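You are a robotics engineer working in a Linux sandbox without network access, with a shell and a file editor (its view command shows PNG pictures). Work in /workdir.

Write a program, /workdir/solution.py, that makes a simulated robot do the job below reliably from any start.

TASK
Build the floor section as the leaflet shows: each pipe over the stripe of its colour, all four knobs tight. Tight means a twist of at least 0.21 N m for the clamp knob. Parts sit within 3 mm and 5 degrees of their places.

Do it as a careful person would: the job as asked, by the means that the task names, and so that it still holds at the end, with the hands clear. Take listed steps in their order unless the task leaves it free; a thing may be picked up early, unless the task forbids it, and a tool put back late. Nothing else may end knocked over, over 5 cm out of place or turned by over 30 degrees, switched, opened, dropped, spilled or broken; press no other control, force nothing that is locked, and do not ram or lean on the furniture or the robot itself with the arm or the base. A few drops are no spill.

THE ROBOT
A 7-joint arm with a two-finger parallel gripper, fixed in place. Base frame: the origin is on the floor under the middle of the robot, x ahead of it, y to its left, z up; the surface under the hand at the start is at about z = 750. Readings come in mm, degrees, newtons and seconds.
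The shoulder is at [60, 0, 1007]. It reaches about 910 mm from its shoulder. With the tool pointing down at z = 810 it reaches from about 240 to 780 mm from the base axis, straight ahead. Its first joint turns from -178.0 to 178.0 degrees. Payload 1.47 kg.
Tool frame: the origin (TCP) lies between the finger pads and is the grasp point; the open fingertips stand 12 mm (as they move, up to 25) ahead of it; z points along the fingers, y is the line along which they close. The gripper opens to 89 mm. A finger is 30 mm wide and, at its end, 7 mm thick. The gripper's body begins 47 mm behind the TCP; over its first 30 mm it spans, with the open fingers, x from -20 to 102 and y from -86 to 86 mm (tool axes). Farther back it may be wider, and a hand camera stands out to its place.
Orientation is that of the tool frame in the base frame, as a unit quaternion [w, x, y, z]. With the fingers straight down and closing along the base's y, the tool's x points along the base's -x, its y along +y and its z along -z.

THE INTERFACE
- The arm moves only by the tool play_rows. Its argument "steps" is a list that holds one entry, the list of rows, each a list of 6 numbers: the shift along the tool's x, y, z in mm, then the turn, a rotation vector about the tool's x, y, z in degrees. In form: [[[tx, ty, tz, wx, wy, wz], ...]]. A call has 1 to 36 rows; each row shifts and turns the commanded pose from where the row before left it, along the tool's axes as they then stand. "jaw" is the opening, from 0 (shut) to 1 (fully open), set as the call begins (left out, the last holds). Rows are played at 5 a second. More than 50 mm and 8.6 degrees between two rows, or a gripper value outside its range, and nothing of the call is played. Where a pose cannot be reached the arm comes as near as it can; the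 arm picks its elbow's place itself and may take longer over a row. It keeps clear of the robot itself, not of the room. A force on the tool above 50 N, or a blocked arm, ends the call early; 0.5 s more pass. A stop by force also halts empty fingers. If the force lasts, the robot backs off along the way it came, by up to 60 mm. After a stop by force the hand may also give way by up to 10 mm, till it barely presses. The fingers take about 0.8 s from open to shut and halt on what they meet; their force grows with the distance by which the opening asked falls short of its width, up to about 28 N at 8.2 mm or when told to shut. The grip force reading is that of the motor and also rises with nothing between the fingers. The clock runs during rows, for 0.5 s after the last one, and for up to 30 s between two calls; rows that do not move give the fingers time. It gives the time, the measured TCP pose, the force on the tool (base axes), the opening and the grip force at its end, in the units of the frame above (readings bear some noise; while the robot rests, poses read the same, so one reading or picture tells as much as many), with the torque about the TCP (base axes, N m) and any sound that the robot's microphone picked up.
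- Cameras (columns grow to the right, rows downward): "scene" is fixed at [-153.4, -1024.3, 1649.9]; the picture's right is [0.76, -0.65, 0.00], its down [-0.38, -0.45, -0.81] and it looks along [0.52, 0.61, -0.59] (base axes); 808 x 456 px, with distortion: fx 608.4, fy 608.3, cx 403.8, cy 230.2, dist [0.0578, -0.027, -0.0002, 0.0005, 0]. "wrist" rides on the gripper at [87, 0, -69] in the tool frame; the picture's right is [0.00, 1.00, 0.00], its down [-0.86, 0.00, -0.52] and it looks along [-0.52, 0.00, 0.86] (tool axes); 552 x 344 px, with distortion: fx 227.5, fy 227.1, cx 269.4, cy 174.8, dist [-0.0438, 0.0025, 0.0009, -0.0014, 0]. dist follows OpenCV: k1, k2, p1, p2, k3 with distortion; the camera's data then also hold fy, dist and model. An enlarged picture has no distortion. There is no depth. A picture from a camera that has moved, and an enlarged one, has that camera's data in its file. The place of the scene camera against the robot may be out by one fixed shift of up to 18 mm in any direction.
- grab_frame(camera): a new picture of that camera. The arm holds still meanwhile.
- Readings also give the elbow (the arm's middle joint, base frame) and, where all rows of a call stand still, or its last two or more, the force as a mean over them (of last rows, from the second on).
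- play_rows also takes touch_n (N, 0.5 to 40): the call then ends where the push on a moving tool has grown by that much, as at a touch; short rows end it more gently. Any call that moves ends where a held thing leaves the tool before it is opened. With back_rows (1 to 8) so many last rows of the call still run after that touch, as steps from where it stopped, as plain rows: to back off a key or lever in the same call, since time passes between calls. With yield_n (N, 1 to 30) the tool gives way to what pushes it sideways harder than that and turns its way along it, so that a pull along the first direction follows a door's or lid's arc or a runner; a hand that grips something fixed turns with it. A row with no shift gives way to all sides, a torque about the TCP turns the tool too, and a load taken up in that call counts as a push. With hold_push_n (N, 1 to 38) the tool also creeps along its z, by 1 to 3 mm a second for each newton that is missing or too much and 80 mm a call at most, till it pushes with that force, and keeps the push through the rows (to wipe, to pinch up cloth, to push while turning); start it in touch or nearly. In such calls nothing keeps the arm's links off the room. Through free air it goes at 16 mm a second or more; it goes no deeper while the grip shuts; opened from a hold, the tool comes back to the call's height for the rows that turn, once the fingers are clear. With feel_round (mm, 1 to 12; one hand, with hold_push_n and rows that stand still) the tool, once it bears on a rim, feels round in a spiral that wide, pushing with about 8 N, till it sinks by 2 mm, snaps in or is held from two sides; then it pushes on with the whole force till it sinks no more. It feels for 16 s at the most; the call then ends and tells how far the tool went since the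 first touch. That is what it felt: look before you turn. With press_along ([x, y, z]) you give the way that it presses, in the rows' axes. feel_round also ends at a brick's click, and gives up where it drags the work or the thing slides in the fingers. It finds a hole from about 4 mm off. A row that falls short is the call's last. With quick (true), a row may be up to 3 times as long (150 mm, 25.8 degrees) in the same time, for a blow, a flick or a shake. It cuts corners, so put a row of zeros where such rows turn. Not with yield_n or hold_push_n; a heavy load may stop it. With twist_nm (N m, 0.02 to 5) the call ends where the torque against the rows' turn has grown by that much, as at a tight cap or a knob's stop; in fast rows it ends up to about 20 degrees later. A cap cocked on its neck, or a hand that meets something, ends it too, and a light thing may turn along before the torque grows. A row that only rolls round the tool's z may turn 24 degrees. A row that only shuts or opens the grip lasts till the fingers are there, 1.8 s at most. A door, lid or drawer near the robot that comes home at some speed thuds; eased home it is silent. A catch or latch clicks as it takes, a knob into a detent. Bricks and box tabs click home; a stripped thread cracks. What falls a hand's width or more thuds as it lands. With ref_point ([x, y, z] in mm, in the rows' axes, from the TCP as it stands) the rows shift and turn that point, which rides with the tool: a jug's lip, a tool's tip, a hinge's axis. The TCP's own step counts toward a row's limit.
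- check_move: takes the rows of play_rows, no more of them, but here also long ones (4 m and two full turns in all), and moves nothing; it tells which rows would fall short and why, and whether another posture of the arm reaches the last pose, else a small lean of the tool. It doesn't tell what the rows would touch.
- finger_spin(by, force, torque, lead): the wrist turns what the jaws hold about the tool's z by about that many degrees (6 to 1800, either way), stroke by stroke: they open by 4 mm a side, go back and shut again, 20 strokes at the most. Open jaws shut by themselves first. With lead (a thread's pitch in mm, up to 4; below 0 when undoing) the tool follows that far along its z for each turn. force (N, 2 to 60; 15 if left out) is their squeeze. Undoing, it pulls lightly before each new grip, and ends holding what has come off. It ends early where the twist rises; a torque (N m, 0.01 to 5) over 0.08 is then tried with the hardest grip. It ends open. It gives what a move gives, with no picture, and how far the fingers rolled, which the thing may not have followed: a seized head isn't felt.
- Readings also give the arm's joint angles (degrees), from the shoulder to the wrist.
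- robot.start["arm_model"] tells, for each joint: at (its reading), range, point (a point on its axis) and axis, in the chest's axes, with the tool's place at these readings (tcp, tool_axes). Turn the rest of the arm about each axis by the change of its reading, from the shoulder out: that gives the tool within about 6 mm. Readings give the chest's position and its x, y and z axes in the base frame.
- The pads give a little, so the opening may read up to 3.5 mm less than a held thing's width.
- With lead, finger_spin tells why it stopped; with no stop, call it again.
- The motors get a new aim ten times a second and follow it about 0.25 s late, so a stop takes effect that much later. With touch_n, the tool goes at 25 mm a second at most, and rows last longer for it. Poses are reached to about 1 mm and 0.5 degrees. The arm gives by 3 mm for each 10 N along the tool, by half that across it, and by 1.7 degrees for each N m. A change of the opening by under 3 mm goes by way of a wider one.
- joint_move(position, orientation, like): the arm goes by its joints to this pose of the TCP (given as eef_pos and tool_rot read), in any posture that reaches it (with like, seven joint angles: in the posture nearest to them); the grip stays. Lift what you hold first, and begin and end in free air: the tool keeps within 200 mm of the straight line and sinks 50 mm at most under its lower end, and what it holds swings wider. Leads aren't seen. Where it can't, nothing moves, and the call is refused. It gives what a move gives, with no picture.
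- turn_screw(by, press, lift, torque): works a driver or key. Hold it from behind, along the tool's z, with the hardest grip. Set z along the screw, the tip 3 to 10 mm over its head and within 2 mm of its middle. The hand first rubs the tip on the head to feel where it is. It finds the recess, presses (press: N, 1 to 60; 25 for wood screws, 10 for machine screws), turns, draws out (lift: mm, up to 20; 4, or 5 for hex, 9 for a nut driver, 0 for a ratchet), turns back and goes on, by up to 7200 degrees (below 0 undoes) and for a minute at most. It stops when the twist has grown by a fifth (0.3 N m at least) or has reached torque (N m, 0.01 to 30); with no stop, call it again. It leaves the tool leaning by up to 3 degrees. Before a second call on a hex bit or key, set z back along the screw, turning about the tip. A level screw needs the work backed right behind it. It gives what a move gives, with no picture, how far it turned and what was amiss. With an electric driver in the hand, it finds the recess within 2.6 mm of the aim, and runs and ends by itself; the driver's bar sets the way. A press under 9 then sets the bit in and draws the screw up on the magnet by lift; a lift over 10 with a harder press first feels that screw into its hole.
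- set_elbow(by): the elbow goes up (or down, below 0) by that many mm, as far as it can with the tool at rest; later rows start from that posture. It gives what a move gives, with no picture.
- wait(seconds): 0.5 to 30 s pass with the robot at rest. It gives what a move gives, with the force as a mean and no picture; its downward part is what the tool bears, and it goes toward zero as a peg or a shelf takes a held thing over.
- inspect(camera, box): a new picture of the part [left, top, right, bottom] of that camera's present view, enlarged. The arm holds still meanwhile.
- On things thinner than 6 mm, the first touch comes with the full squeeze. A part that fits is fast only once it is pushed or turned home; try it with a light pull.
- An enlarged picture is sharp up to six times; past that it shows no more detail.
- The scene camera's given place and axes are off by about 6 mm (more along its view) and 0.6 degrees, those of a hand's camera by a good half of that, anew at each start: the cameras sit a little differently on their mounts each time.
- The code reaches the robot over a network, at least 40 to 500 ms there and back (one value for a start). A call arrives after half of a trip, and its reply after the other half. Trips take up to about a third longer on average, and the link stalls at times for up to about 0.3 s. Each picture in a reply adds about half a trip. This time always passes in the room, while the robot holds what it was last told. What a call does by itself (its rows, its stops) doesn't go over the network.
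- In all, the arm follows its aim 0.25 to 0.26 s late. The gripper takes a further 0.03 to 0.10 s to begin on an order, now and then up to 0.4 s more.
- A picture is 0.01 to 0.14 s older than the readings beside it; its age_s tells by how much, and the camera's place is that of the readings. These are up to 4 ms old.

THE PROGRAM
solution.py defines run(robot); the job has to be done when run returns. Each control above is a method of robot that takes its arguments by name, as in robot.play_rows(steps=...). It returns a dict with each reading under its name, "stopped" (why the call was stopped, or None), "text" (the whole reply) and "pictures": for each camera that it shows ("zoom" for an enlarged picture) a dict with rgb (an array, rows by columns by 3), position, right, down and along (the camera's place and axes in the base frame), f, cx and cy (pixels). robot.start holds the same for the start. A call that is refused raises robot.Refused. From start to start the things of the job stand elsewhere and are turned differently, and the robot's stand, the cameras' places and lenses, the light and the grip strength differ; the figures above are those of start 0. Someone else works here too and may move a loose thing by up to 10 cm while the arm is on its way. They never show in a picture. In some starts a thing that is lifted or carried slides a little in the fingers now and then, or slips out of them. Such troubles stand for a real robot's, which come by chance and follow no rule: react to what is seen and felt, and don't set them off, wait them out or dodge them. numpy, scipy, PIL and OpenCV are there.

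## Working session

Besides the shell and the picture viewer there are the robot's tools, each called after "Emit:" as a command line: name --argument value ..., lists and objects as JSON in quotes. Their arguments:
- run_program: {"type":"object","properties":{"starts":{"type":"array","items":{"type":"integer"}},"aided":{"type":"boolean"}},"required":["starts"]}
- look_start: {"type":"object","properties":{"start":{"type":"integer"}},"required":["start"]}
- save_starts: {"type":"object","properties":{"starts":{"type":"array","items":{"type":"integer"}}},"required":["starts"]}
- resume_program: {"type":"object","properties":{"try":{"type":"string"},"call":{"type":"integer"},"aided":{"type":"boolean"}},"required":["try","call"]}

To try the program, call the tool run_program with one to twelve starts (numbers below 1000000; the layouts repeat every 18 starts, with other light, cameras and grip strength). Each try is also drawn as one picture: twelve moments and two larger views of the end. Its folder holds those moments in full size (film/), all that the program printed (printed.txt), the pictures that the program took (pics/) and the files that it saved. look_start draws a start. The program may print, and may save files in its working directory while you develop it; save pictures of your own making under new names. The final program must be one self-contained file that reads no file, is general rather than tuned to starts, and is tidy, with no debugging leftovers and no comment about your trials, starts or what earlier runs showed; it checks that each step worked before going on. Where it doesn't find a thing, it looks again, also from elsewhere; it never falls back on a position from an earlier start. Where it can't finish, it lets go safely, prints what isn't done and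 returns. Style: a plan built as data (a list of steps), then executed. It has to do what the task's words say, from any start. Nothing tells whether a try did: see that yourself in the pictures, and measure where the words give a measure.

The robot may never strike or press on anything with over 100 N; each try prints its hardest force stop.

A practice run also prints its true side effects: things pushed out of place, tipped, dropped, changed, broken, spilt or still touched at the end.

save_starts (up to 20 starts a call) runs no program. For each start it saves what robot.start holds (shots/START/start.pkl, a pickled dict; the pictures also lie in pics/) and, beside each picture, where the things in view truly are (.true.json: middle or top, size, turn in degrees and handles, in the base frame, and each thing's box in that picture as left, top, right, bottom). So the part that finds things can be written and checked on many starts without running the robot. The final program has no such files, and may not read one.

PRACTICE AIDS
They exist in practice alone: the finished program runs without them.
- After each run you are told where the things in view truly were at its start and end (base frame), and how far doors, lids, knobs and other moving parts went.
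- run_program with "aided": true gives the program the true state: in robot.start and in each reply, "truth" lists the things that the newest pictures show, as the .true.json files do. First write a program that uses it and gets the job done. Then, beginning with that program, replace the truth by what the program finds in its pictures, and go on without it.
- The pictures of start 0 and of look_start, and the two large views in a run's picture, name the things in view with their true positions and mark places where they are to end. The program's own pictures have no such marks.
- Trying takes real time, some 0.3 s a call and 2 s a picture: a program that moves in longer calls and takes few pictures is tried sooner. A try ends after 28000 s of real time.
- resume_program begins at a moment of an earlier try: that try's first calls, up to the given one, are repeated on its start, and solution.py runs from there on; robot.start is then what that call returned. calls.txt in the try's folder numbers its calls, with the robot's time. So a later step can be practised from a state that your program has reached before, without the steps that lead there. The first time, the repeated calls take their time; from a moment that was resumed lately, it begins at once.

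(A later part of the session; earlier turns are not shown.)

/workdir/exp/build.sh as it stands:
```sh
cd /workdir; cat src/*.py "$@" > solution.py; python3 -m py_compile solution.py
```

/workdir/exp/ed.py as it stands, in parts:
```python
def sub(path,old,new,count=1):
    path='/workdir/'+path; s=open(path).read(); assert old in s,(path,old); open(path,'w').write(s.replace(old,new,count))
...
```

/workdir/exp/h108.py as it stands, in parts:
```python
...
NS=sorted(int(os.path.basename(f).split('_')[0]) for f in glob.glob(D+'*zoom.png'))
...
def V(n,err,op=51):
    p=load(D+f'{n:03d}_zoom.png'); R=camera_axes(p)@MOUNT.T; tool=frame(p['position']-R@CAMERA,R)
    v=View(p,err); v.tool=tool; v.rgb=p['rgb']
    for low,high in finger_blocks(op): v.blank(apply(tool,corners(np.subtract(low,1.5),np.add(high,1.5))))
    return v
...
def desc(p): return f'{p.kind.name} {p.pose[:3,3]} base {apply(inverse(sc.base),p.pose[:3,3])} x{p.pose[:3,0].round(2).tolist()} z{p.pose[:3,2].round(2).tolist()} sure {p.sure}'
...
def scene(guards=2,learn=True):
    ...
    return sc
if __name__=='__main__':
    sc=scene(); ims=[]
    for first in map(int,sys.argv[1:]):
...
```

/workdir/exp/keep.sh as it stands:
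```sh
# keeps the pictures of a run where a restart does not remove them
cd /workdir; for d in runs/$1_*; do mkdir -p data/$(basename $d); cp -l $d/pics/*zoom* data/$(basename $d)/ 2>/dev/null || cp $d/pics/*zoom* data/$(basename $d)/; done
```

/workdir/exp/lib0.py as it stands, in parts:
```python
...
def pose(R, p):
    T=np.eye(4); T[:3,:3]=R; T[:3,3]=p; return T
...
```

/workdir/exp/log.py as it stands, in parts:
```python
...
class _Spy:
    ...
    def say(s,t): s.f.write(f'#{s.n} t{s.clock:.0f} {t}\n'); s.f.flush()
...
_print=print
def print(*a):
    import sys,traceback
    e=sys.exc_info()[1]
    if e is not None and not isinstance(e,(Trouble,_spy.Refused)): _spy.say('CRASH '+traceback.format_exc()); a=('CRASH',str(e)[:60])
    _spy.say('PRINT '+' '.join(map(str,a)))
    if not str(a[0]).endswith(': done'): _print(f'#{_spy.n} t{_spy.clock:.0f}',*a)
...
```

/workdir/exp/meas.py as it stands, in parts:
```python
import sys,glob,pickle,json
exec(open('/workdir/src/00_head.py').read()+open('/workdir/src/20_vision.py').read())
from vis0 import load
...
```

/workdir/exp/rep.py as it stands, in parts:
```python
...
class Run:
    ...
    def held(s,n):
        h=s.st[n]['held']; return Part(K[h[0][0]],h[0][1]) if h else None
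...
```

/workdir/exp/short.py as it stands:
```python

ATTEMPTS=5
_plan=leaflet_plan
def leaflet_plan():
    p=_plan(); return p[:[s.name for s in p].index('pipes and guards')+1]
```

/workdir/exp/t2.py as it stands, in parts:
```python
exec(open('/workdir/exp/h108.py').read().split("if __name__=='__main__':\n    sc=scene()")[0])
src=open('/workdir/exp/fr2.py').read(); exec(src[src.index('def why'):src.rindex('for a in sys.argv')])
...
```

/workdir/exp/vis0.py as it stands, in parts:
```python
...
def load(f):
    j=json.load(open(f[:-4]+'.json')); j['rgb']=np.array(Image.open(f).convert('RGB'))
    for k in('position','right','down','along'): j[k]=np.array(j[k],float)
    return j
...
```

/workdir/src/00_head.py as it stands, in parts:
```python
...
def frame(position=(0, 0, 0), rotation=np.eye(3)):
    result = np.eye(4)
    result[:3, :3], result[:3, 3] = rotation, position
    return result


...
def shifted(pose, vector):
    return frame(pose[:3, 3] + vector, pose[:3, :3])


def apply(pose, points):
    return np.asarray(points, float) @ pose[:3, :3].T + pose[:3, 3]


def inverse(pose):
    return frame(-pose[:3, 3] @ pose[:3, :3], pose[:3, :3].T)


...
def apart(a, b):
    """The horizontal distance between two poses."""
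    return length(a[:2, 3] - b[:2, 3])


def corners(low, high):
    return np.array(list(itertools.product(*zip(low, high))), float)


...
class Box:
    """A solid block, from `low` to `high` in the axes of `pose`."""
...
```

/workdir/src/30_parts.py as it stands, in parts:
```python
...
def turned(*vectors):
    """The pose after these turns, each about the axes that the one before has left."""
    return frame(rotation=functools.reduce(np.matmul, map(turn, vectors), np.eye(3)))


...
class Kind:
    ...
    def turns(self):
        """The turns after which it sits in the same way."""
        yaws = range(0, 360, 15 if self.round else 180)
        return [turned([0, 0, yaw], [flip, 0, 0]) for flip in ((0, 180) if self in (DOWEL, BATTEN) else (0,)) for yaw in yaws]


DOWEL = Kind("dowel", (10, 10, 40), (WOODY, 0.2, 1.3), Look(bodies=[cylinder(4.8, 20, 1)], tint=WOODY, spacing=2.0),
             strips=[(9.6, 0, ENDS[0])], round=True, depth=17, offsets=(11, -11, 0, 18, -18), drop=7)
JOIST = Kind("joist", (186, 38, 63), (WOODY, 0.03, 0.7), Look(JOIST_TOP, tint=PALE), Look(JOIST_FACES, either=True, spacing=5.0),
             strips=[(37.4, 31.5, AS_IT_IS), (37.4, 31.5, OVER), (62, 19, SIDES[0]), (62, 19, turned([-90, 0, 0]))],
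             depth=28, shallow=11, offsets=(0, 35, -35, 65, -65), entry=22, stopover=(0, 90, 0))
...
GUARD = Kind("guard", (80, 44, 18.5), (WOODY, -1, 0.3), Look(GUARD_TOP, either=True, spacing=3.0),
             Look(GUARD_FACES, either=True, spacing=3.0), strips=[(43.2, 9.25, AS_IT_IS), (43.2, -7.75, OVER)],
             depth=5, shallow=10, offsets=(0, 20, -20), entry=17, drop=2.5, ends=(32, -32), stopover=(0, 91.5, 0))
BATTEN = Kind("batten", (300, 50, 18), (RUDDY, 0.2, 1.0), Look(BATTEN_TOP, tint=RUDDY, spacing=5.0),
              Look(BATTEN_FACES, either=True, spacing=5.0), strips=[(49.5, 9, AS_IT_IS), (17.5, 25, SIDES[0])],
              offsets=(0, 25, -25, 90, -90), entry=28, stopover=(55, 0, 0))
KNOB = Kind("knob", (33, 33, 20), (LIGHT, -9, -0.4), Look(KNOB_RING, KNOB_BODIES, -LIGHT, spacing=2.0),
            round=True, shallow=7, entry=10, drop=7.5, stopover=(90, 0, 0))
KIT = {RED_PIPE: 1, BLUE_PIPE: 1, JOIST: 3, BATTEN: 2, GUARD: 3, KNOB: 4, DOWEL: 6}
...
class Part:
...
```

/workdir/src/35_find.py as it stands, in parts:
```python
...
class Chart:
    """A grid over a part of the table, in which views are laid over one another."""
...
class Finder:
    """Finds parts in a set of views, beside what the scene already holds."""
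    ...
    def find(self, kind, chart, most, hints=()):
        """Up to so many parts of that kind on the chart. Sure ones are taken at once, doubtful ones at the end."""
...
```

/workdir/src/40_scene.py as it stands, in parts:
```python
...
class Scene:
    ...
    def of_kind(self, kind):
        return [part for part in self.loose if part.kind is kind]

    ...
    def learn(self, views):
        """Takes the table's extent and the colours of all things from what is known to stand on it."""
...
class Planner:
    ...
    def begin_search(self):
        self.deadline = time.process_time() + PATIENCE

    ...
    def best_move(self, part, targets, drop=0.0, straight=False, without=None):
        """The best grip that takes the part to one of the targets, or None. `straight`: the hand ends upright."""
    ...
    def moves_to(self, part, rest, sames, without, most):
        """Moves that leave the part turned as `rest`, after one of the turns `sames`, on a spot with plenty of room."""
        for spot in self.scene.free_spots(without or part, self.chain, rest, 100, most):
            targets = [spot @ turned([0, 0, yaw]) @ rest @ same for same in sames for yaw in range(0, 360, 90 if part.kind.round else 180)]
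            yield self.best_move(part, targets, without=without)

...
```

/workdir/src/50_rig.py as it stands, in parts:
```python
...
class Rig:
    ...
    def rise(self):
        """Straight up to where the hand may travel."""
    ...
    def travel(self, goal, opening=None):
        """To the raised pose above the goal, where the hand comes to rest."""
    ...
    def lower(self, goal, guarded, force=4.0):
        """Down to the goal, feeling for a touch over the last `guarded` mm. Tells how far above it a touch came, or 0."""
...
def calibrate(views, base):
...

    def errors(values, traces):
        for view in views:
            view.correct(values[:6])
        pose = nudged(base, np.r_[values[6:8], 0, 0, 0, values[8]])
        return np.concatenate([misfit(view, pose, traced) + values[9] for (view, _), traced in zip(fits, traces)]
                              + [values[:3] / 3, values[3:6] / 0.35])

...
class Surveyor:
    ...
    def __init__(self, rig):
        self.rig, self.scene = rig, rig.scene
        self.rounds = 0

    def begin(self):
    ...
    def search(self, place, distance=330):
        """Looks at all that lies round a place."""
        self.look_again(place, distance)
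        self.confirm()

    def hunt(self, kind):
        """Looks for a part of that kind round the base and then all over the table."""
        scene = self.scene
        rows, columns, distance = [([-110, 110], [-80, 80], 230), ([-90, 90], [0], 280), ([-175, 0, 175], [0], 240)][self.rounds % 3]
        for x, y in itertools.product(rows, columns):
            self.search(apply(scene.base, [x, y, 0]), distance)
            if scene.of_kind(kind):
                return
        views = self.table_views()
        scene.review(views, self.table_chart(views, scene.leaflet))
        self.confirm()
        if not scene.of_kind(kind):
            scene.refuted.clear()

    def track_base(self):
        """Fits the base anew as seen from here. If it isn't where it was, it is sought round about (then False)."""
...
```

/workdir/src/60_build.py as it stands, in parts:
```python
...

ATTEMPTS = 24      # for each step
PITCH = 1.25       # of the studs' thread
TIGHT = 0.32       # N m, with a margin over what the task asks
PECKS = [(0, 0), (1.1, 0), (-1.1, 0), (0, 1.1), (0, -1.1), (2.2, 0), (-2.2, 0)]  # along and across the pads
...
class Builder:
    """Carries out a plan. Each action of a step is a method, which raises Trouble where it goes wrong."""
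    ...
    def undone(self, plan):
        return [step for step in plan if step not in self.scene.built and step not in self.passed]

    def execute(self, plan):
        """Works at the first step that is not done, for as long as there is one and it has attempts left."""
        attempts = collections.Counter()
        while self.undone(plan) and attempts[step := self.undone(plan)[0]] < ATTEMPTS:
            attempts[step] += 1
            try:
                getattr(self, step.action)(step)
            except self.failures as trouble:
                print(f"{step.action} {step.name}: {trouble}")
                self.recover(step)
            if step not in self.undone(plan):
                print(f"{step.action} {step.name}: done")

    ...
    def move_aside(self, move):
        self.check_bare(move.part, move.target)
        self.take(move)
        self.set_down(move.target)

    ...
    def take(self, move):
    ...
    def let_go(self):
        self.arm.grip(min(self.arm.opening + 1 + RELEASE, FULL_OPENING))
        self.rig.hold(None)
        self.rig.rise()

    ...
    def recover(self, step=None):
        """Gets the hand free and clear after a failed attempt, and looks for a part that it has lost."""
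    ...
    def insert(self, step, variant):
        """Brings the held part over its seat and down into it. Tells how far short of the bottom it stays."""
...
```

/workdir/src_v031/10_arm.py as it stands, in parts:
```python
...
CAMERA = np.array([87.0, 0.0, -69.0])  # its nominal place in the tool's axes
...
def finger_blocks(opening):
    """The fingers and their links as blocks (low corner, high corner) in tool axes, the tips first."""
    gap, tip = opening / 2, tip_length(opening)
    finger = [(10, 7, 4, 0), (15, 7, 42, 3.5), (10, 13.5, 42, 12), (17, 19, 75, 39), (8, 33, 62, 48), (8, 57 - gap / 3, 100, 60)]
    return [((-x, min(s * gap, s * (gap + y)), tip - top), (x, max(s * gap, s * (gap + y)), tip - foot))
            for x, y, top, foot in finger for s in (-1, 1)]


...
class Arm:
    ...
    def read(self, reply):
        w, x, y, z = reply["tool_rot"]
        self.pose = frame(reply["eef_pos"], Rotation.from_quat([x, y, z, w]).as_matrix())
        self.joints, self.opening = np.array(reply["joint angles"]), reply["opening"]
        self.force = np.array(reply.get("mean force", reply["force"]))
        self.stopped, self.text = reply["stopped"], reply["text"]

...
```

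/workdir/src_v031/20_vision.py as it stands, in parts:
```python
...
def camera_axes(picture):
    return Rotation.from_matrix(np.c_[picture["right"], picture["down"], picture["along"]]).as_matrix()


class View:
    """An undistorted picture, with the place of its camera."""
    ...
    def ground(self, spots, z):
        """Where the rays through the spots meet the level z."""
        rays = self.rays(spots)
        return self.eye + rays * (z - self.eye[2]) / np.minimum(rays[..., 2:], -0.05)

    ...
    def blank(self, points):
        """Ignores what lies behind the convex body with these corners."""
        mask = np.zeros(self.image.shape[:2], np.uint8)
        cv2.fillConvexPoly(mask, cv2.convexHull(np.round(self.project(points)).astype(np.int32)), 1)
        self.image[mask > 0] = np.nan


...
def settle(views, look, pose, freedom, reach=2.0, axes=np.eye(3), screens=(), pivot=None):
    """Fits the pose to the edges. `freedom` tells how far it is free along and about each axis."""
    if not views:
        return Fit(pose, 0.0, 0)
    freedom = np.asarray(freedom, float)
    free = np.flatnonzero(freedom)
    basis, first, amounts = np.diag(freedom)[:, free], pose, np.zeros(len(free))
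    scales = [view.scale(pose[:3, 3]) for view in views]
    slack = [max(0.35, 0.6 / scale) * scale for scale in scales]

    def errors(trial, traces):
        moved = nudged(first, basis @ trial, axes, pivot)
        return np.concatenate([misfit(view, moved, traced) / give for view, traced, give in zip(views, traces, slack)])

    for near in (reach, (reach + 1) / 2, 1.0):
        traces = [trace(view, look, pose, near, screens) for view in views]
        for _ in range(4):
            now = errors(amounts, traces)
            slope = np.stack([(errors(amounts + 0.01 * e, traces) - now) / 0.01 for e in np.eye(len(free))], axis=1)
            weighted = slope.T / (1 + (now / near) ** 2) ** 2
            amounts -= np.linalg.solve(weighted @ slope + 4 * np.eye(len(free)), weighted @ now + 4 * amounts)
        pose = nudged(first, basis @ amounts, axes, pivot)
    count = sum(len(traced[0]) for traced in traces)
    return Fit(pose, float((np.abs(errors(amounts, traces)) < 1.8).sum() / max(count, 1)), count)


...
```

View /workdir/runs/032_start118/film.png

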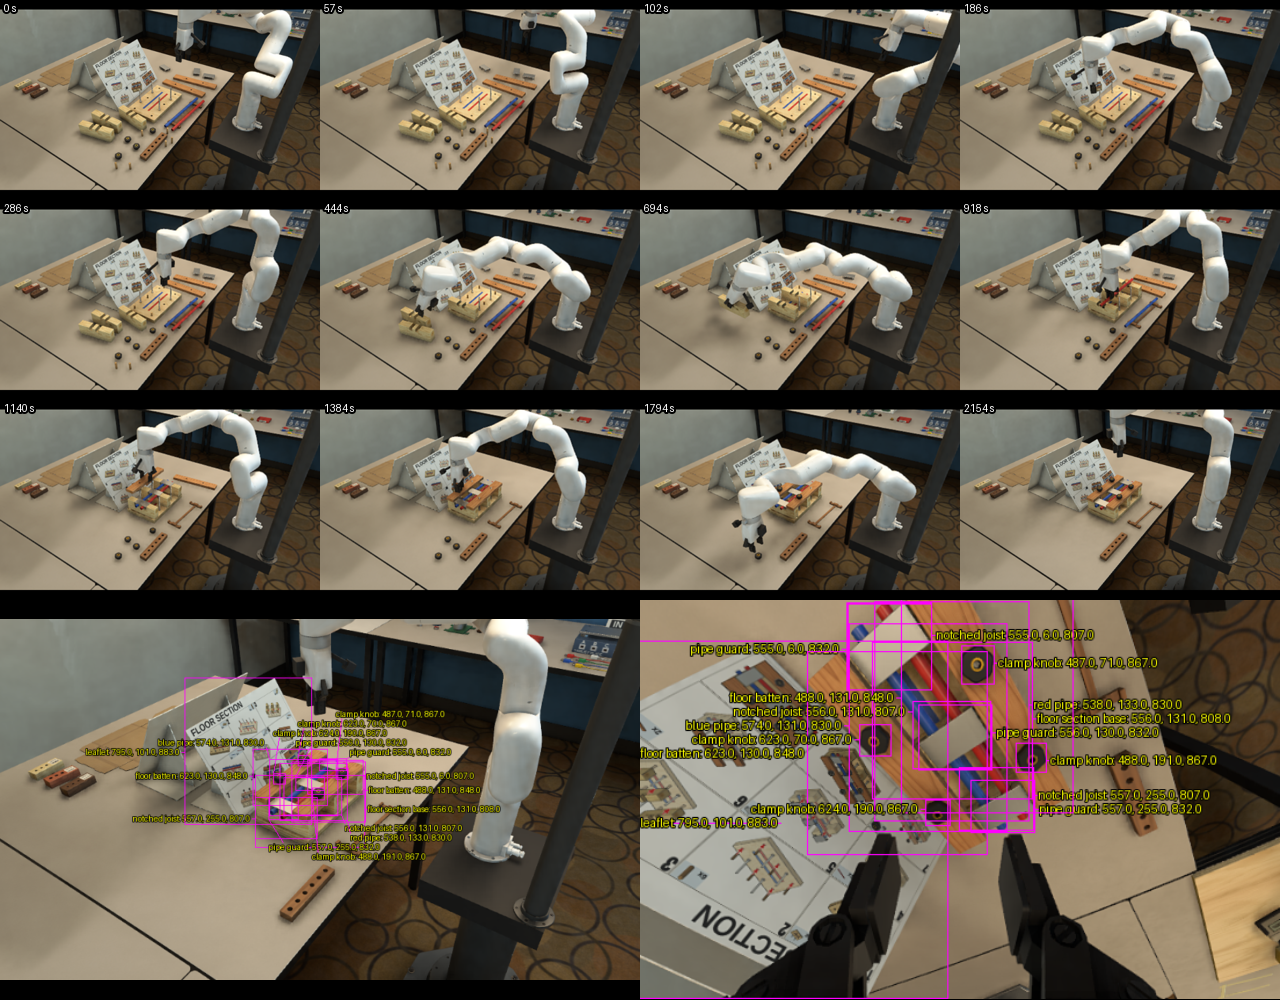

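Emit:
save_starts --starts '[108]'

```text
shots/108: start.pkl, pics/000_scene.true.json, pics/000_wrist.true.json
```

```bash
cd /workdir && sh exp/keep.sh 033; cat > exp/res.py <<'E'

def run(robot):
    global _spy
    import glob,json
    from PIL import Image
    _spy=_Spy(robot); now=robot.start; _spy.start=_pickle.load(open('/workdir/shots/108/start.pkl','rb'))
    b=Builder(_spy); arm,sc=b.arm,b.scene; arm.read(now); arm.aim=arm.lately=arm.pose; arm.aim_known=False
    st=_pickle.load(open('/workdir/runs/033_start108/state.pkl','rb')); ns=sorted(st); K={k.name:k for k in KIT}
    F=dict(zip(ns,sorted(glob.glob('/workdir/data/033_start108/*zoom.png'),key=lambda f:int(f.split('/')[-1].split('_')[0]))))
    first=next(n for n in ns if st[n]['loose']); S=st[first]
    b.rig.mount_error=S['err']; sc.base,sc.floor,sc.table_colour=S['base'],S['floor'],S['colour']
    sc.leaflet=[Box(p,-h,h) for p,h in S['leaflet']]; sc.fixtures=[Box(p,-h,h) for p,h in S['fixtures']]; sc.loose=[Part(K[k],p) for k,p in S['loose']]
    views=[]
    for n in ns:
        if n>=first: break
        j=json.load(open(F[n][:-4]+'.json')); j['rgb']=np.array(Image.open(F[n]).convert('RGB'))
        tool=frame(st[n]['eef'],camera_axes(j)@S['mount'][:3,:3].T); v=View(dict(j,position=apply(tool,CAMERA)),S['err']); v.tool=tool
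        for low,high in finger_blocks(st[n]['op']): v.blank(apply(tool,corners(np.subtract(low,1.5),np.add(high,1.5))))
        views.append(v)
    sc.learn(views); plan=leaflet_plan(); b.passed.add(plan[0]); b.surveyor.rounds=1
    sc.loose=[p for p in sc.loose if p.kind in (BATTEN,KNOB) or (p.kind is GUARD and p.pose[1,3]<-450)]
    for s in plan:
        if s.action=='fit' and s.kind in (DOWEL,JOIST,*PIPES): sc.built[s]=Part(s.kind,s.seat)
    if robot.start.get('offline'): return _print('ok',len(views),[p.kind.name for p in sc.loose])
    b.rig.rise(); b.surveyor.search(np.array([577.,-144,0]))
    b.execute(plan[:[s.name for s in plan].index('guard 1')+1]); b.recover()
    _print('undone',[s.name for s in b.undone(plan)],'calls',_spy.n)
E
sh exp/build.sh exp/log.py exp/short.py exp/res.py; mkdir -p /tmp/o && cd /tmp/o && python3 - <<'E'
import pickle,types,sys
sys.path.insert(0,'/workdir'); import solution
st=pickle.load(open('/workdir/shots/108/start.pkl','rb')); st['offline']=1
solution.run(types.SimpleNamespace(start=st,Refused=KeyError))
E
```

```text
ok 23 ['batten', 'batten', 'guard', 'guard', 'knob', 'knob', 'knob', 'knob']
```

Emit:
resume_program --try "032_start108" --call 322

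```text
start 108: the program ran to its end; ended at 629 s after 29 calls; force stops 0; side effects: none; picture: runs/035_start108/film.png
truly, at the start (base frame, mm): floor section base middle [568.0, -48.0, 808.0], turned -85.0 degrees; fluted dowel middle [420.0, 187.0, 770.0], turned 3.0 degrees; fluted dowel middle [442.0, 423.0, 770.0], turned -107.0 degrees; fluted dowel middle [760.0, 332.0, 770.0], turned -59.0 degrees; fluted dowel middle [492.0, 447.0, 770.0], turned 45.0 degrees; fluted dowel middle [474.0, 250.0, 770.0], turned 153.0 degrees; fluted dowel middle [555.0, 413.0, 770.0], turned -50.0 degrees; notched joist middle [542.0, 167.0, 781.0], turned -86.0 degrees; pipe guard middle [486.0, -413.0, 759.0], turned -95.0 degrees; notched joist middle [643.0, 257.0, 781.0], turned 78.0 degrees; pipe guard middle [647.0, -545.0, 759.0], turned 123.0 degrees; notched joist middle [615.0, 341.0, 781.0], turned -92.0 degrees; pipe guard middle [468.0, -507.0, 759.0], turned 6.0 degrees; red pipe middle [350.0, -45.0, 766.0], turned -90.0 degrees; blue pipe middle [396.0, -45.0, 766.0], turned -90.0 degrees; floor batten middle [516.0, -256.0, 759.0], turned -4.0 degrees
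truly, at the end (base frame, mm): floor section base middle [568.0, -48.0, 808.0], turned -85.0 degrees; notched joist middle [558.0, 78.0, 807.0], turned -85.0 degrees; pipe guard middle [558.0, 78.0, 832.0], turned -85.0 degrees; notched joist middle [569.0, -48.0, 807.0], turned 95.0 degrees; notched joist middle [579.0, -173.0, 807.0], turned -85.0 degrees; red pipe middle [551.0, -50.0, 830.0], turned -85.0 degrees; blue pipe middle [587.0, -46.0, 830.0], turned -85.0 degrees; floor batten middle [516.0, -256.0, 759.0], turned -4.0 degrees; floor batten middle [519.0, -344.0, 759.0], turned 1.0 degrees; clamp knob middle [421.0, 265.0, 760.0], turned -30.0 degrees; clamp knob middle [311.0, 154.0, 760.0], turned 91.0 degrees; clamp knob middle [597.0, 425.0, 760.0], turned -171.0 degrees; clamp knob middle [464.0, 343.0, 760.0], turned -94.0 degrees; pipe rest middle [373.0, -45.0, 757.0], turned -90.0 degrees; dowel stand middle [365.0, 270.0, 760.0], turned -90.0 degrees; leaflet middle [802.0, -34.0, 883.0], turned -89.0 degrees
undone ['guard 2', 'guard 3', 'pipes and guards'] calls 29
```

```bash
cd /workdir; ls runs | tail -4; cut -c1-330 runs/035_start108/log.txt; tail -3 runs/035_start108/calls.txt; sed -n 318,326p runs/035_start108/calls.txt
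```

```text
032_start118
032_start119
033_start108
035_start108
   #1 t574 joint_move  {} [589.0, -64.7, 928.2] F[1.0, 0.4, -0.3] op0.0 g21.8 
   #2 t578 play_rows 19 {} [565.6, -126.6, 1007.4] F[0.4, 0.1, 0.8] op0.0 g22.1 
   #4 t582 play_rows 14 {} [593.5, -131.0, 1008.1] F[-0.9, 0.3, 0.0] op0.0 g22.3 
   #6 t586 play_rows 12 {} [531.5, -131.2, 1004.3] F[-0.4, 0.1, -0.2] op0.0 g22.1 
   #8 t590 play_rows 12 {} [583.6, -163.3, 1007.7] F[-0.5, 0.4, 0.4] op0.0 g22.7 
   #10 t594 play_rows 14 {} [557.6, -152.7, 1007.4] F[-0.1, 0.2, -0.3] op0.0 g22.5 
#11 t594 seat_fit red pipe 1 views 5 sup 0.81 n 363 d [0.3 0.8 0. ]
#11 t594 seat_fit blue pipe 1 views 5 sup 0.91 n 340 d [ 0.2  1.  -0.1]
#11 t594 review 5 views at [ 577. -144.] r248 5s GONE [] UNBUILT [] NEW guard [588.7 -75.7 847. ] y-178 t2 -1.00 MISSING []
   #12 t605 play_rows 26 {} [535.1, -77.6, 956.3] F[0.4, -0.9, -0.8] op0.0 g22.4 
#13 t605 aim_at guard sup 0.99 n 82
   #14 t607 play_rows 5 {'jaw': 0.651685393258427} [590.1, -78.2, 916.9] F[0.0, -0.2, -0.5] op58.6 g0.0 
   #15 t608 play_rows 1 {} [589.7, -78.9, 900.8] F[0.2, 0.3, 0.2] op58.6 g0.1 
   #16 t611 play_rows 9 {'touch_n': 4.0} [588.7, -75.7, 874.6] F[0.2, 0.2, 0.5] op58.6 g0.0 
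   #17 t613 play_rows 1 {'jaw': 0.0} [588.7, -75.8, 874.9] F[-0.3, -0.5, 0.6] op43.9 g27.7 
   #18 t614 play_rows 5 {} [588.6, -76.3, 929.7] F[-0.3, 0.1, -0.7] op43.9 g27.7 
#18 t614 take guard at [ 588.7  -76.2  847.    -0.8    3.  -178.2] cost 0.5 held [  0.2   0.   27.8   0.  179.9  -0. ]
   #19 t616 play_rows 6 {} [558.0, 77.9, 927.6] F[-0.3, -0.4, 0.1] op43.9 g27.6 
#20 t616 track_base True [568.23, -47.38, -85.23]
#21 t616 check_hold guard best 0.72 first 0.60 [-0.2 -0.   1. ] r-1.1
   #22 t619 play_rows 2 {} [557.3, 76.3, 894.1] F[-0.2, -0.3, 0.1] op43.9 g27.7 
   #23 t620 play_rows 5 {'touch_n': 4.0} [557.5, 77.0, 881.6] F[0.9, 1.2, -0.8] op43.9 g27.5 
#23 t620 home_in [0.14, 0.12, 0.26, -0.05, 0.0, -0.05] aim [0. 0. 0. 0. 0. 0.]
   #24 t623 play_rows 9 {'touch_n': 7} [556.9, 77.9, 863.3] F[-0.6, -0.2, -0.9] op43.9 g27.8 
   #25 t624 play_rows 1 {'jaw': 0.5719101123595506} [556.9, 78.1, 863.2] F[0.8, 0.5, -0.3] op51.3 g0.1 
   #26 t626 play_rows 5 {} [556.7, 77.6, 916.7] F[0.0, -0.5, 1.2] op51.3 g0.1 
   #27 t628 play_rows 4 {} [502.9, 71.8, 941.7] F[0.0, 0.4, 0.2] op51.3 g0.0 
#29 t628 track_base True [568.06, -47.76, -85.19]
#29 t628 seat_fit guard 1 views 1 sup 0.91 n 82 d [-0.4  0.8  0.1]
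#29 t628 PRINT fit guard 1: done
349 627.7 s play_rows
350 628.0 s inspect
351 628.4 s inspect
318 564.0 s play_rows
319 566.0 s play_rows
320 569.2 s play_rows
321 570.6 s play_rows
322 571.7 s joint_move
323 573.5 s joint_move
324 578.1 s play_rows
325 578.4 s inspect
326 582.2 s play_rows
```

```bash
cd /workdir && python3 - <<'E'
s=open('exp/res.py').read()
s=s.replace("""    b.execute(plan[:[s.name for s in plan].index('guard 1')+1]); b.recover()
""","""    upto=lambda name: plan[:[s.name for s in plan].index(name)+1]
    pl=b.planner; part=min(sc.of_kind(GUARD),key=lambda p:apart(p.pose,sc.base))
    b.execute(upto('guard 1'))
    part=min(sc.of_kind(GUARD),key=lambda p:p.pose[0,3]); pl.begin_search()
    b.move_aside(next(filter(None,pl.moves_to(part,turned(GUARD.stopover),GUARD.turns(),None,6))))
    part=max(sc.of_kind(GUARD),key=lambda p:p.pose[2,3]); pl.begin_search()
    T=shifted(_pickle.load(open('/workdir/data/g377.pkl','rb'))[0],[-1,0,1])
    m=pl.best_move(part,[T@x for x in GUARD.turns()]); b.take(m); goal=m.target@inverse(b.rig.held.pose)
    b.rig.travel(goal); _print('short',b.rig.lower(goal,90,3)); b.let_go()
    _spy.say('PLACED'); b.surveyor.search(np.array([577.,-144,0]))
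    b.execute(upto('guard 3')); b.recover()
""")
open('exp/res.py','w').write(s)
E
sh exp/build.sh exp/log.py exp/short.py exp/res.py
```

```text
(no output)
```

Emit:
resume_program --try "032_start108" --call 322

```text
start 108: the program crashed; ended at 764 s after 88 calls; force stops 0; side effects: none; picture: runs/036_start108/film.png
truly, at the start (base frame, mm): floor section base middle [568.0, -48.0, 808.0], turned -85.0 degrees; fluted dowel middle [420.0, 187.0, 770.0], turned 3.0 degrees; fluted dowel middle [442.0, 423.0, 770.0], turned -107.0 degrees; fluted dowel middle [760.0, 332.0, 770.0], turned -59.0 degrees; fluted dowel middle [492.0, 447.0, 770.0], turned 45.0 degrees; fluted dowel middle [474.0, 250.0, 770.0], turned 153.0 degrees; fluted dowel middle [555.0, 413.0, 770.0], turned -50.0 degrees; notched joist middle [542.0, 167.0, 781.0], turned -86.0 degrees; pipe guard middle [486.0, -413.0, 759.0], turned -95.0 degrees; notched joist middle [643.0, 257.0, 781.0], turned 78.0 degrees; pipe guard middle [647.0, -545.0, 759.0], turned 123.0 degrees; notched joist middle [615.0, 341.0, 781.0], turned -92.0 degrees; pipe guard middle [468.0, -507.0, 759.0], turned 6.0 degrees; red pipe middle [350.0, -45.0, 766.0], turned -90.0 degrees; blue pipe middle [396.0, -45.0, 766.0], turned -90.0 degrees; floor batten middle [516.0, -256.0, 759.0], turned -4.0 degrees
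truly, at the end (base frame, mm): floor section base middle [568.0, -48.0, 808.0], turned -85.0 degrees; notched joist middle [558.0, 77.0, 807.0], turned -85.0 degrees; pipe guard middle [558.0, 77.0, 832.0], turned -86.0 degrees; notched joist middle [568.0, -48.0, 807.0], turned 95.0 degrees; pipe guard middle [647.0, -545.0, 759.0], turned 123.0 degrees; notched joist middle [579.0, -173.0, 807.0], turned -85.0 degrees; pipe guard middle [460.0, -431.0, 759.0], turned -180.0 degrees; red pipe middle [550.0, -50.0, 830.0], turned -85.0 degrees; blue pipe middle [586.0, -49.0, 830.0], turned -85.0 degrees; floor batten middle [516.0, -256.0, 759.0], turned -4.0 degrees; floor batten middle [519.0, -344.0, 759.0], turned 1.0 degrees; clamp knob middle [421.0, 265.0, 760.0], turned -30.0 degrees; clamp knob middle [311.0, 154.0, 760.0], turned 91.0 degrees; clamp knob middle [597.0, 425.0, 760.0], turned -171.0 degrees; clamp knob middle [464.0, 343.0, 760.0], turned -94.0 degrees
#19 t616 fit guard 1: stopped in row 4: the held thing left the tool; the commanded pose is now the measured one
Traceback (most recent call last):
  File "solution.py", line 2721, in run
    m=pl.best_move(part,[T@x for x in GUARD.turns()]); b.take(m); goal=m.target@inverse(b.rig.held.pose)
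                                                       ~~~~~~^^^
  File "solution.py", line 2625, in new
    r=old(self,*a,**k); ok=True
  File "solution.py", line 2305, in take
    part, grip, kind = move.part, move.grip, move.part.kind
                       ^^^^^^^^^
AttributeError: 'NoneType' object has no attribute 'part'
```

```bash
cd /workdir; d=$(ls -d runs/03[6-9]_start108 | tail -1); echo $d; grep -v "^   #" $d/log.txt | cut -c1-260
```

```text
runs/036_start108
#11 t594 seat_fit red pipe 1 views 5 sup 0.77 n 365 d [0.3 0.8 0. ]
#11 t594 seat_fit blue pipe 1 views 5 sup 0.91 n 339 d [ 0.1  1.1 -0.1]
#11 t594 review 5 views at [ 577. -144.] r248 5s GONE [] UNBUILT [] NEW guard [588.7 -75.7 847.2] y-178 t2 -1.00 MISSING []
#13 t605 aim_at guard sup 1.00 n 82
#18 t614 take guard at [ 588.6  -76.1  847.2   -0.9    2.9 -178.2] cost 0.5 held [  0.5   0.   28.1  -0.  180.   -0. ]
#19 t616 PRINT fit guard 1: stopped in row 4: the held thing left the tool; the commanded pose is now the measured one
#31 t639 seat_fit red pipe 1 views 5 sup 0.87 n 451 d [ 0.7 -0.6 -0. ]
#31 t639 seat_fit blue pipe 1 views 5 sup 0.98 n 363 d [ 0.   0.9 -0. ]
#31 t639 review 5 views at [585.6 -36.3] r248 5s GONE [] UNBUILT [] NEW guard [591.9  -1.2 839.6] y-20 t20 -1.00 MISSING []
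#41 t662 seat_fit red pipe 1 views 5 sup 0.88 n 316 d [ 0.7 -0.6 -0.1]
#41 t662 seat_fit blue pipe 1 views 5 sup 0.84 n 282 d [-0.   0.9 -0. ]
#41 t662 review 5 views at [591.9  -1.2] r165 5s GONE [] UNBUILT [] NEW guard [592.1  -1.3 838.4] y-20 t19 -1.00 MISSING []
#43 t673 aim_at guard sup 1.00 n 82
#48 t683 take guard at [591.6  -1.4 838.4 -19.1   2.5 -19.4] cost 1.4 held [ -0.5   0.   27.9 180.   -0.   -0.1]
#50 t686 track_base True [568.25, -47.48, -85.24]
#51 t686 check_hold guard best 0.72 first 0.72 [-0.1  0.1 -1.2] r-0.7
#56 t692 home_in [-0.57, -0.24, -0.28, -0.16, 0.5, 0.17] aim [-0.7 -0.9 -0.8 -0.2  0.3  0.1]
#62 t700 track_base True [567.9, -47.86, -85.2]
#62 t700 seat_fit guard 1 views 1 sup 0.88 n 82 d [-0.2  0.1 -0.5]
#62 t700 PRINT fit guard 1: done
#66 t712 aim_at guard sup 1.00 n 82
#71 t723 take guard at [ 468.7 -506.7  759.3    0.    -0.    95.8] cost 8.1 held [   3.2   -0.    25.7 -173.9    0.    46.5]
#71 t723 set_down at [ 460.  -480.   790.3  -70.4  -70.4  -68.6] tool [606.3 -48.7 799.7 -41.3 -40.6 -46.3]
#88 t763 review 5 views at [ 460.3 -480.3] r165 14s GONE [] UNBUILT [] NEW guard [ 460.2 -430.8  759.3] y90 t180 -1.00 MISSING []
```

```bash
cd /workdir && grep "^   #" runs/036_start108/log.txt | sed -n '/#71 /,/#80 /p' | cut -c1-250; python3 - <<'E'
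s=open('exp/res.py').read()
a=s.index("    b.execute(upto('guard 1'))"); z=s.index("    T=shifted(")
s=s[:a]+"""    for _ in range(4):
        try:
            part=min(sc.of_kind(GUARD),key=lambda p:apart(p.pose,sc.base)); pl.begin_search()
            if abs(part.pose[2,0])>0.9: break
            b.move_aside(min(filter(None,pl.moves_to(part,turned(GUARD.stopover),GUARD.turns(),None,6)),key=lambda m:m.cost))
        except Trouble as t: print(t); b.recover()
    part=max(sc.of_kind(GUARD),key=lambda p:p.pose[2,3]); pl.begin_search()
"""+s[z:]
s=s.replace("b.execute(upto('guard 3'))","b.execute(upto('guard 1'))")
open('exp/res.py','w').write(s)
E
sh exp/build.sh exp/log.py exp/short.py exp/res.py
```

```text
   #71 t723 play_rows 6 {} [468.0, -495.1, 867.3] F[-0.5, 0.7, -0.4] op43.9 g27.4 
   #72 t730 play_rows 32 {} [459.9, -456.2, 883.3] F[-0.7, 0.1, -0.4] op43.9 g27.7 
   #73 t732 play_rows 2 {} [459.4, -455.2, 835.5] F[-1.2, -0.6, -1.3] op43.9 g27.6 
   #74 t735 play_rows 11 {'touch_n': 2} [460.3, -456.2, 800.0] F[0.2, 0.3, 0.2] op43.9 g28.0 ['stopped in row 11: TOUCH']
   #75 t736 play_rows 1 {'jaw': 0.5719101123595506} [460.3, -456.2, 800.0] F[-0.2, 0.4, -0.1] op50.3 g0.1 
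   #76 t738 play_rows 5 {} [461.4, -454.3, 874.7] F[0.0, -0.6, -0.2] op50.3 g0.0 
   #77 t740 joint_move  {} [460.5, -455.8, 876.0] F[-0.1, -0.3, -0.2] op50.3 g0.0 
   #78 t746 play_rows 24 {} [475.3, -482.6, 929.1] F[0.4, -0.1, -0.3] op50.3 g0.2 
   #80 t750 play_rows 14 {} [464.1, -465.4, 930.1] F[-0.1, 1.5, -0.2] op50.3 g0.2 
```

Emit:
resume_program --try "032_start108" --call 322

```text
start 108: the program ran to its end; ended at 812 s after 92 calls; force stops 0; side effects: none; picture: runs/037_start108/film.png
truly, at the start (base frame, mm): floor section base middle [568.0, -48.0, 808.0], turned -85.0 degrees; fluted dowel middle [420.0, 187.0, 770.0], turned 3.0 degrees; fluted dowel middle [442.0, 423.0, 770.0], turned -107.0 degrees; fluted dowel middle [760.0, 332.0, 770.0], turned -59.0 degrees; fluted dowel middle [492.0, 447.0, 770.0], turned 45.0 degrees; fluted dowel middle [474.0, 250.0, 770.0], turned 153.0 degrees; fluted dowel middle [555.0, 413.0, 770.0], turned -50.0 degrees; notched joist middle [542.0, 167.0, 781.0], turned -86.0 degrees; pipe guard middle [486.0, -413.0, 759.0], turned -95.0 degrees; notched joist middle [643.0, 257.0, 781.0], turned 78.0 degrees; pipe guard middle [647.0, -545.0, 759.0], turned 123.0 degrees; notched joist middle [615.0, 341.0, 781.0], turned -92.0 degrees; pipe guard middle [468.0, -507.0, 759.0], turned 6.0 degrees; red pipe middle [350.0, -45.0, 766.0], turned -90.0 degrees; blue pipe middle [396.0, -45.0, 766.0], turned -90.0 degrees; floor batten middle [516.0, -256.0, 759.0], turned -4.0 degrees
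truly, at the end (base frame, mm): floor section base middle [568.0, -48.0, 808.0], turned -85.0 degrees; notched joist middle [558.0, 77.0, 807.0], turned -85.0 degrees; pipe guard middle [558.0, 78.0, 832.0], turned -85.0 degrees; notched joist middle [568.0, -48.0, 807.0], turned 95.0 degrees; pipe guard middle [647.0, -545.0, 759.0], turned 123.0 degrees; notched joist middle [579.0, -173.0, 807.0], turned -85.0 degrees; pipe guard middle [468.0, -507.0, 759.0], turned 6.0 degrees; red pipe middle [551.0, -49.0, 830.0], turned -85.0 degrees; blue pipe middle [587.0, -46.0, 830.0], turned -85.0 degrees; floor batten middle [516.0, -256.0, 759.0], turned -4.0 degrees; floor batten middle [519.0, -344.0, 759.0], turned 1.0 degrees; clamp knob middle [421.0, 265.0, 760.0], turned -30.0 degrees; clamp knob middle [311.0, 154.0, 760.0], turned 91.0 degrees; clamp knob middle [597.0, 425.0, 760.0], turned -171.0 degrees; clamp knob middle [464.0, 343.0, 760.0], turned -94.0 degrees; leaflet middle [802.0, -34.0, 883.0], turned -89.0 degrees
short 56.74105906772752
undone ['guard 2', 'guard 3', 'pipes and guards'] calls 92
```

```bash
cd /workdir; d=$(ls -d runs/03[7-9]_start108 | tail -1); echo $d; grep -v "^   #" $d/log.txt | grep -v "seat_fit .* pipe" | cut -c1-260
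```

```text
runs/037_start108
#11 t594 review 5 views at [ 577. -144.] r248 4s GONE [] UNBUILT [] NEW guard [588.7 -75.7 847.3] y-178 t2 -1.00 MISSING []
#15 t611 aim_at guard sup 0.89 n 82
#20 t622 take guard at [ 588.7  -76.1  847.3   -0.9    2.8 -178.2] cost 6.9 held [   2.4    0.    27.2    0.  -149.9   -0. ]
#20 t622 set_down at [ 660.   300.   790.3 -102.3   42.4   99.7] tool [663.1  28.6 801.2 -73.6 -59.  -17.3]
#36 t656 review 5 views at [659.9 300.7] r165 10s GONE [] UNBUILT [] NEW guard [661.2 299.5 790.1] y-34 t90 -1.00 MISSING []
#38 t674 aim_at guard sup 0.96 n 67
#43 t684 take guard at [ 661.2  300.   790.1 -100.9   41.7  100.9] cost 9.4 held [  0.2  -0.   53.4 127.4  -0.  127.2]
#47 t695 PLACED
#58 t718 review 5 views at [ 577. -144.] r248 18s GONE [] UNBUILT [] NEW guard [649.2 -74.1 798.1] y27 t90 -1.00 MISSING []
#68 t753 review 5 views at [649.2 -74.1] r165 14s GONE [] UNBUILT [] NEW guard [649.1 -75.  798.1] y28 t90 -1.00 MISSING []
#71 t777 aim_at guard sup 0.00 n 0
#77 t789 take guard at [649.1 -75.  798.1  88.1  21.9  21.9] cost 25.3 held [  2.1   0.   31.9 -90.7 -90.7  52.4]
#79 t794 track_base True [569.32, -43.43, -84.76]
#80 t794 check_hold guard best 0.65 first 0.47 [ 0.9 -0.  -1.5] r2.8
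#85 t801 home_in [0.1, -0.62, -0.46, -0.14, 0.06, -0.18] aim [ 0.1  0.  -0.3 -0.1 -0.1 -0.2]
#92 t810 track_base True [568.38, -47.9, -85.23]
#92 t810 seat_fit guard 1 views 1 sup 0.83 n 82 d [1.  1.1 0. ]
#92 t810 PRINT fit guard 1: done
```

```bash
cd /workdir && for f in runs/*/log.txt; do n=$(grep -c "no such part" $f); if [ $n -gt 0 ]; then echo "$(dirname $f | xargs basename) $n $(grep -c 'section is built' $f) skip$(grep -c SKIPPED $f)"; fi; done | awk '$3>0' | tr '\n' ';'; echo
python3 - <<'E'
exec(open('/workdir/exp/ed.py').read())
sub('src/50_rig.py','''        self.rounds = 0
''','''        self.rounds = 0   # looks over the whole table
        self.in_vain = 0  # hunts that found nothing
''')
sub('src/50_rig.py','''            scene.refuted.clear()
''','''            scene.refuted.clear()
            self.in_vain += 1
''')
sub('src/60_build.py','''ATTEMPTS = 24      # for each step
''','''ATTEMPTS = 24      # for each step
HUNTS = 9          # for lost parts, that may be in vain
''')
sub('src/60_build.py','''        """Works at the first step that is not done, for as long as there is one and it has attempts left."""
        attempts = collections.Counter()
        while self.undone(plan) and attempts[step := self.undone(plan)[0]] < ATTEMPTS:
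''','''        """Works at the first step that is not done, for as long as there is one and attempts and hunts are left."""
        attempts = collections.Counter()
        while self.undone(plan) and attempts[step := self.undone(plan)[0]] < ATTEMPTS and self.surveyor.in_vain < HUNTS:
''')
s=open('src/20_vision.py').read().replace('def errors(trial, traces)','def errors(values, traces)').replace('basis @ trial','basis @ values'); open('src/20_vision.py','w').write(s)
E
sh exp/build.sh; python3 exp/lint.py; diff data/solution_clean_v031.py solution.py; cp -r src src_v032; cp solution.py data/solution_clean_v032.py
```

```text
019_start22 3 1 skip13;021_start35 6 1 skip1;024_start37 4 1 skip0;
once: ['run']
attrs never read set()
undefined set()
2594 lines; longest 144 over 130: 22 over 120: 81
608,609c608,609
<     def errors(trial, traces):
<         moved = nudged(first, basis @ trial, axes, pivot)
---
>     def errors(values, traces):
>         moved = nudged(first, basis @ values, axes, pivot)
788c788
<              depth=5, offsets=(0, 20, -20), entry=17, drop=2.5, ends=(32, -32), stopover=(0, 91.5, 0))
---
>              depth=5, shallow=10, offsets=(0, 20, -20), entry=17, drop=2.5, ends=(32, -32), stopover=(0, 91.5, 0))
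937c937
<         if self.kind is GUARD and abs(pose[2, 0]) > 0.98:  # on end, it mirrors what stands round it
---
>         if self.kind is GUARD and abs(pose[2, 0]) > 0.87:  # on end, it mirrors what stands round it
1164a1165,1175
>     def end_fits(self, chart):
>         """Fits of a guard that stands on one end: upright, and at the lean about its upper end that matches best."""
>         fine, hanging = Chart(chart.views, chart.low, chart.high, chart.screens, 1.0), frame([0, 0, -40]) @ ENDS[1]
>         look, leans = Look(faces(GUARD_FACES, hanging), either=True, spacing=3.0), lattice([0, 0, 4, 28, 28, 0], [1, 1, 2, 4, 4, 1])
>         fits = []
>         for z in self.scene.levels(GUARD):
>             for top in fine.matches(Look([GUARD_END], spacing=2.0), z + 80, 360, 6):
>                 scores = sweep(self.near(top[:3, 3]), look, top, leans, 1.4, top[:3, :3], self.screens)
>                 fits += [self.slid(GUARD, pose @ hanging, 2) for pose in (top, nudged(top, leans[scores.argmax()], top[:3, :3]))]
>         return fits
> 
1238,1240c1249
<             fine = Chart(chart.views, chart.low, chart.high, chart.screens, 1.0)
<             yield [self.slid(kind, pose @ frame([0, 0, -40]) @ ENDS[1], 2) for z in self.scene.levels(kind)
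<                    for pose in fine.matches(Look([GUARD_END], spacing=2.0), z + 80, 360, 6)]
---
>             yield self.end_fits(chart)
1578c1587
<     depths = (depth, kind.shallow) if kind.shallow else (depth,)
---
>     depths = (depth, kind.shallow) if 0 < kind.shallow < depth else (depth,)
2001c2010,2011
<         self.rounds = 0
---
>         self.rounds = 0   # looks over the whole table
>         self.in_vain = 0  # hunts that found nothing
2125a2136
>             self.in_vain += 1
2147a2159
> HUNTS = 9          # for lost parts, that may be in vain
2178c2190
<         """Works at the first step that is not done, for as long as there is one and it has attempts left."""
---
>         """Works at the first step that is not done, for as long as there is one and attempts and hunts are left."""
2180c2192
<         while self.undone(plan) and attempts[step := self.undone(plan)[0]] < ATTEMPTS:
---
>         while self.undone(plan) and attempts[step := self.undone(plan)[0]] < ATTEMPTS and self.surveyor.in_vain < HUNTS:
```

```bash
cd /workdir && cat > exp/t3.py <<'E'
exec(open('/workdir/exp/h108.py').read().split("if __name__=='__main__':\n    sc=scene()")[0])
sc=scene()
for first in map(int,sys.argv[1:]):
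    ns=[n for n in NS if n>=first][:5]; views=[V(n,err) for n in ns]; c=np.mean([v.ground(v.centre,790)[:2] for v in views],axis=0)
    print(ns,c,[desc(p) for p in Finder(views,sc).find(GUARD,Chart(views,c-200,c+200,sc.leaflet),1)],flush=True)
E
(OMP_NUM_THREADS=1 python3 exp/t3.py 481 495 509 565 620 650 > /tmp/a.txt 2>&1 &); OMP_NUM_THREADS=1 python3 exp/t3.py 665 680 745 760 775 790; sleep 3; cat /tmp/a.txt
```

```text
[666, 668, 670, 672, 674] [389.3 101.5] []
[681, 684, 686, 688, 690] [247.7 -60.5] []
[746, 748, 751, 754, 756] [438.4  46.4] []
[760, 762, 764, 766, 768] [555.   50.7] ['guard [616.8 -89.4 816.9] base [45.7 45.8 40.9] x[0.28, -0.05, 0.96] z[0.95, -0.15, -0.28] sure False']
[776, 778, 780, 783, 786] [ 536.1 -258. ] []
[790, 792, 794, 797, 799] [462.1 220.5] []
[483, 486, 488, 490, 493] [ 534.8 -141.4] ['guard [ 668.1 -223.8  813.8] base [183.9  85.8  37.8] x[-0.01, -0.01, 1.0] z[1.0, 0.08, 0.01] sure False']
[495, 497, 499, 501, 503] [419.3 174.4] ['guard [274.6 297.6 759.3] base [-368.7 -262.7  -16.7] x[-0.0, 1.0, -0.0] z[-0.0, 0.0, 1.0] sure True']
[510, 514, 516, 518, 521] [ 272.8 -111. ] []
[567, 569, 571, 573, 576] [511.2 -87.9] ['guard [628.1 -91.9 816. ] base [49.1 56.9 40. ] x[-0.0, -0.0, 1.0] z[0.99, -0.16, 0.0] sure False']
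[622, 624, 626, 629, 631] [571.7 -50.5] []
[652, 655, 657, 659, 662] [ 543.5 -130.9] []
```

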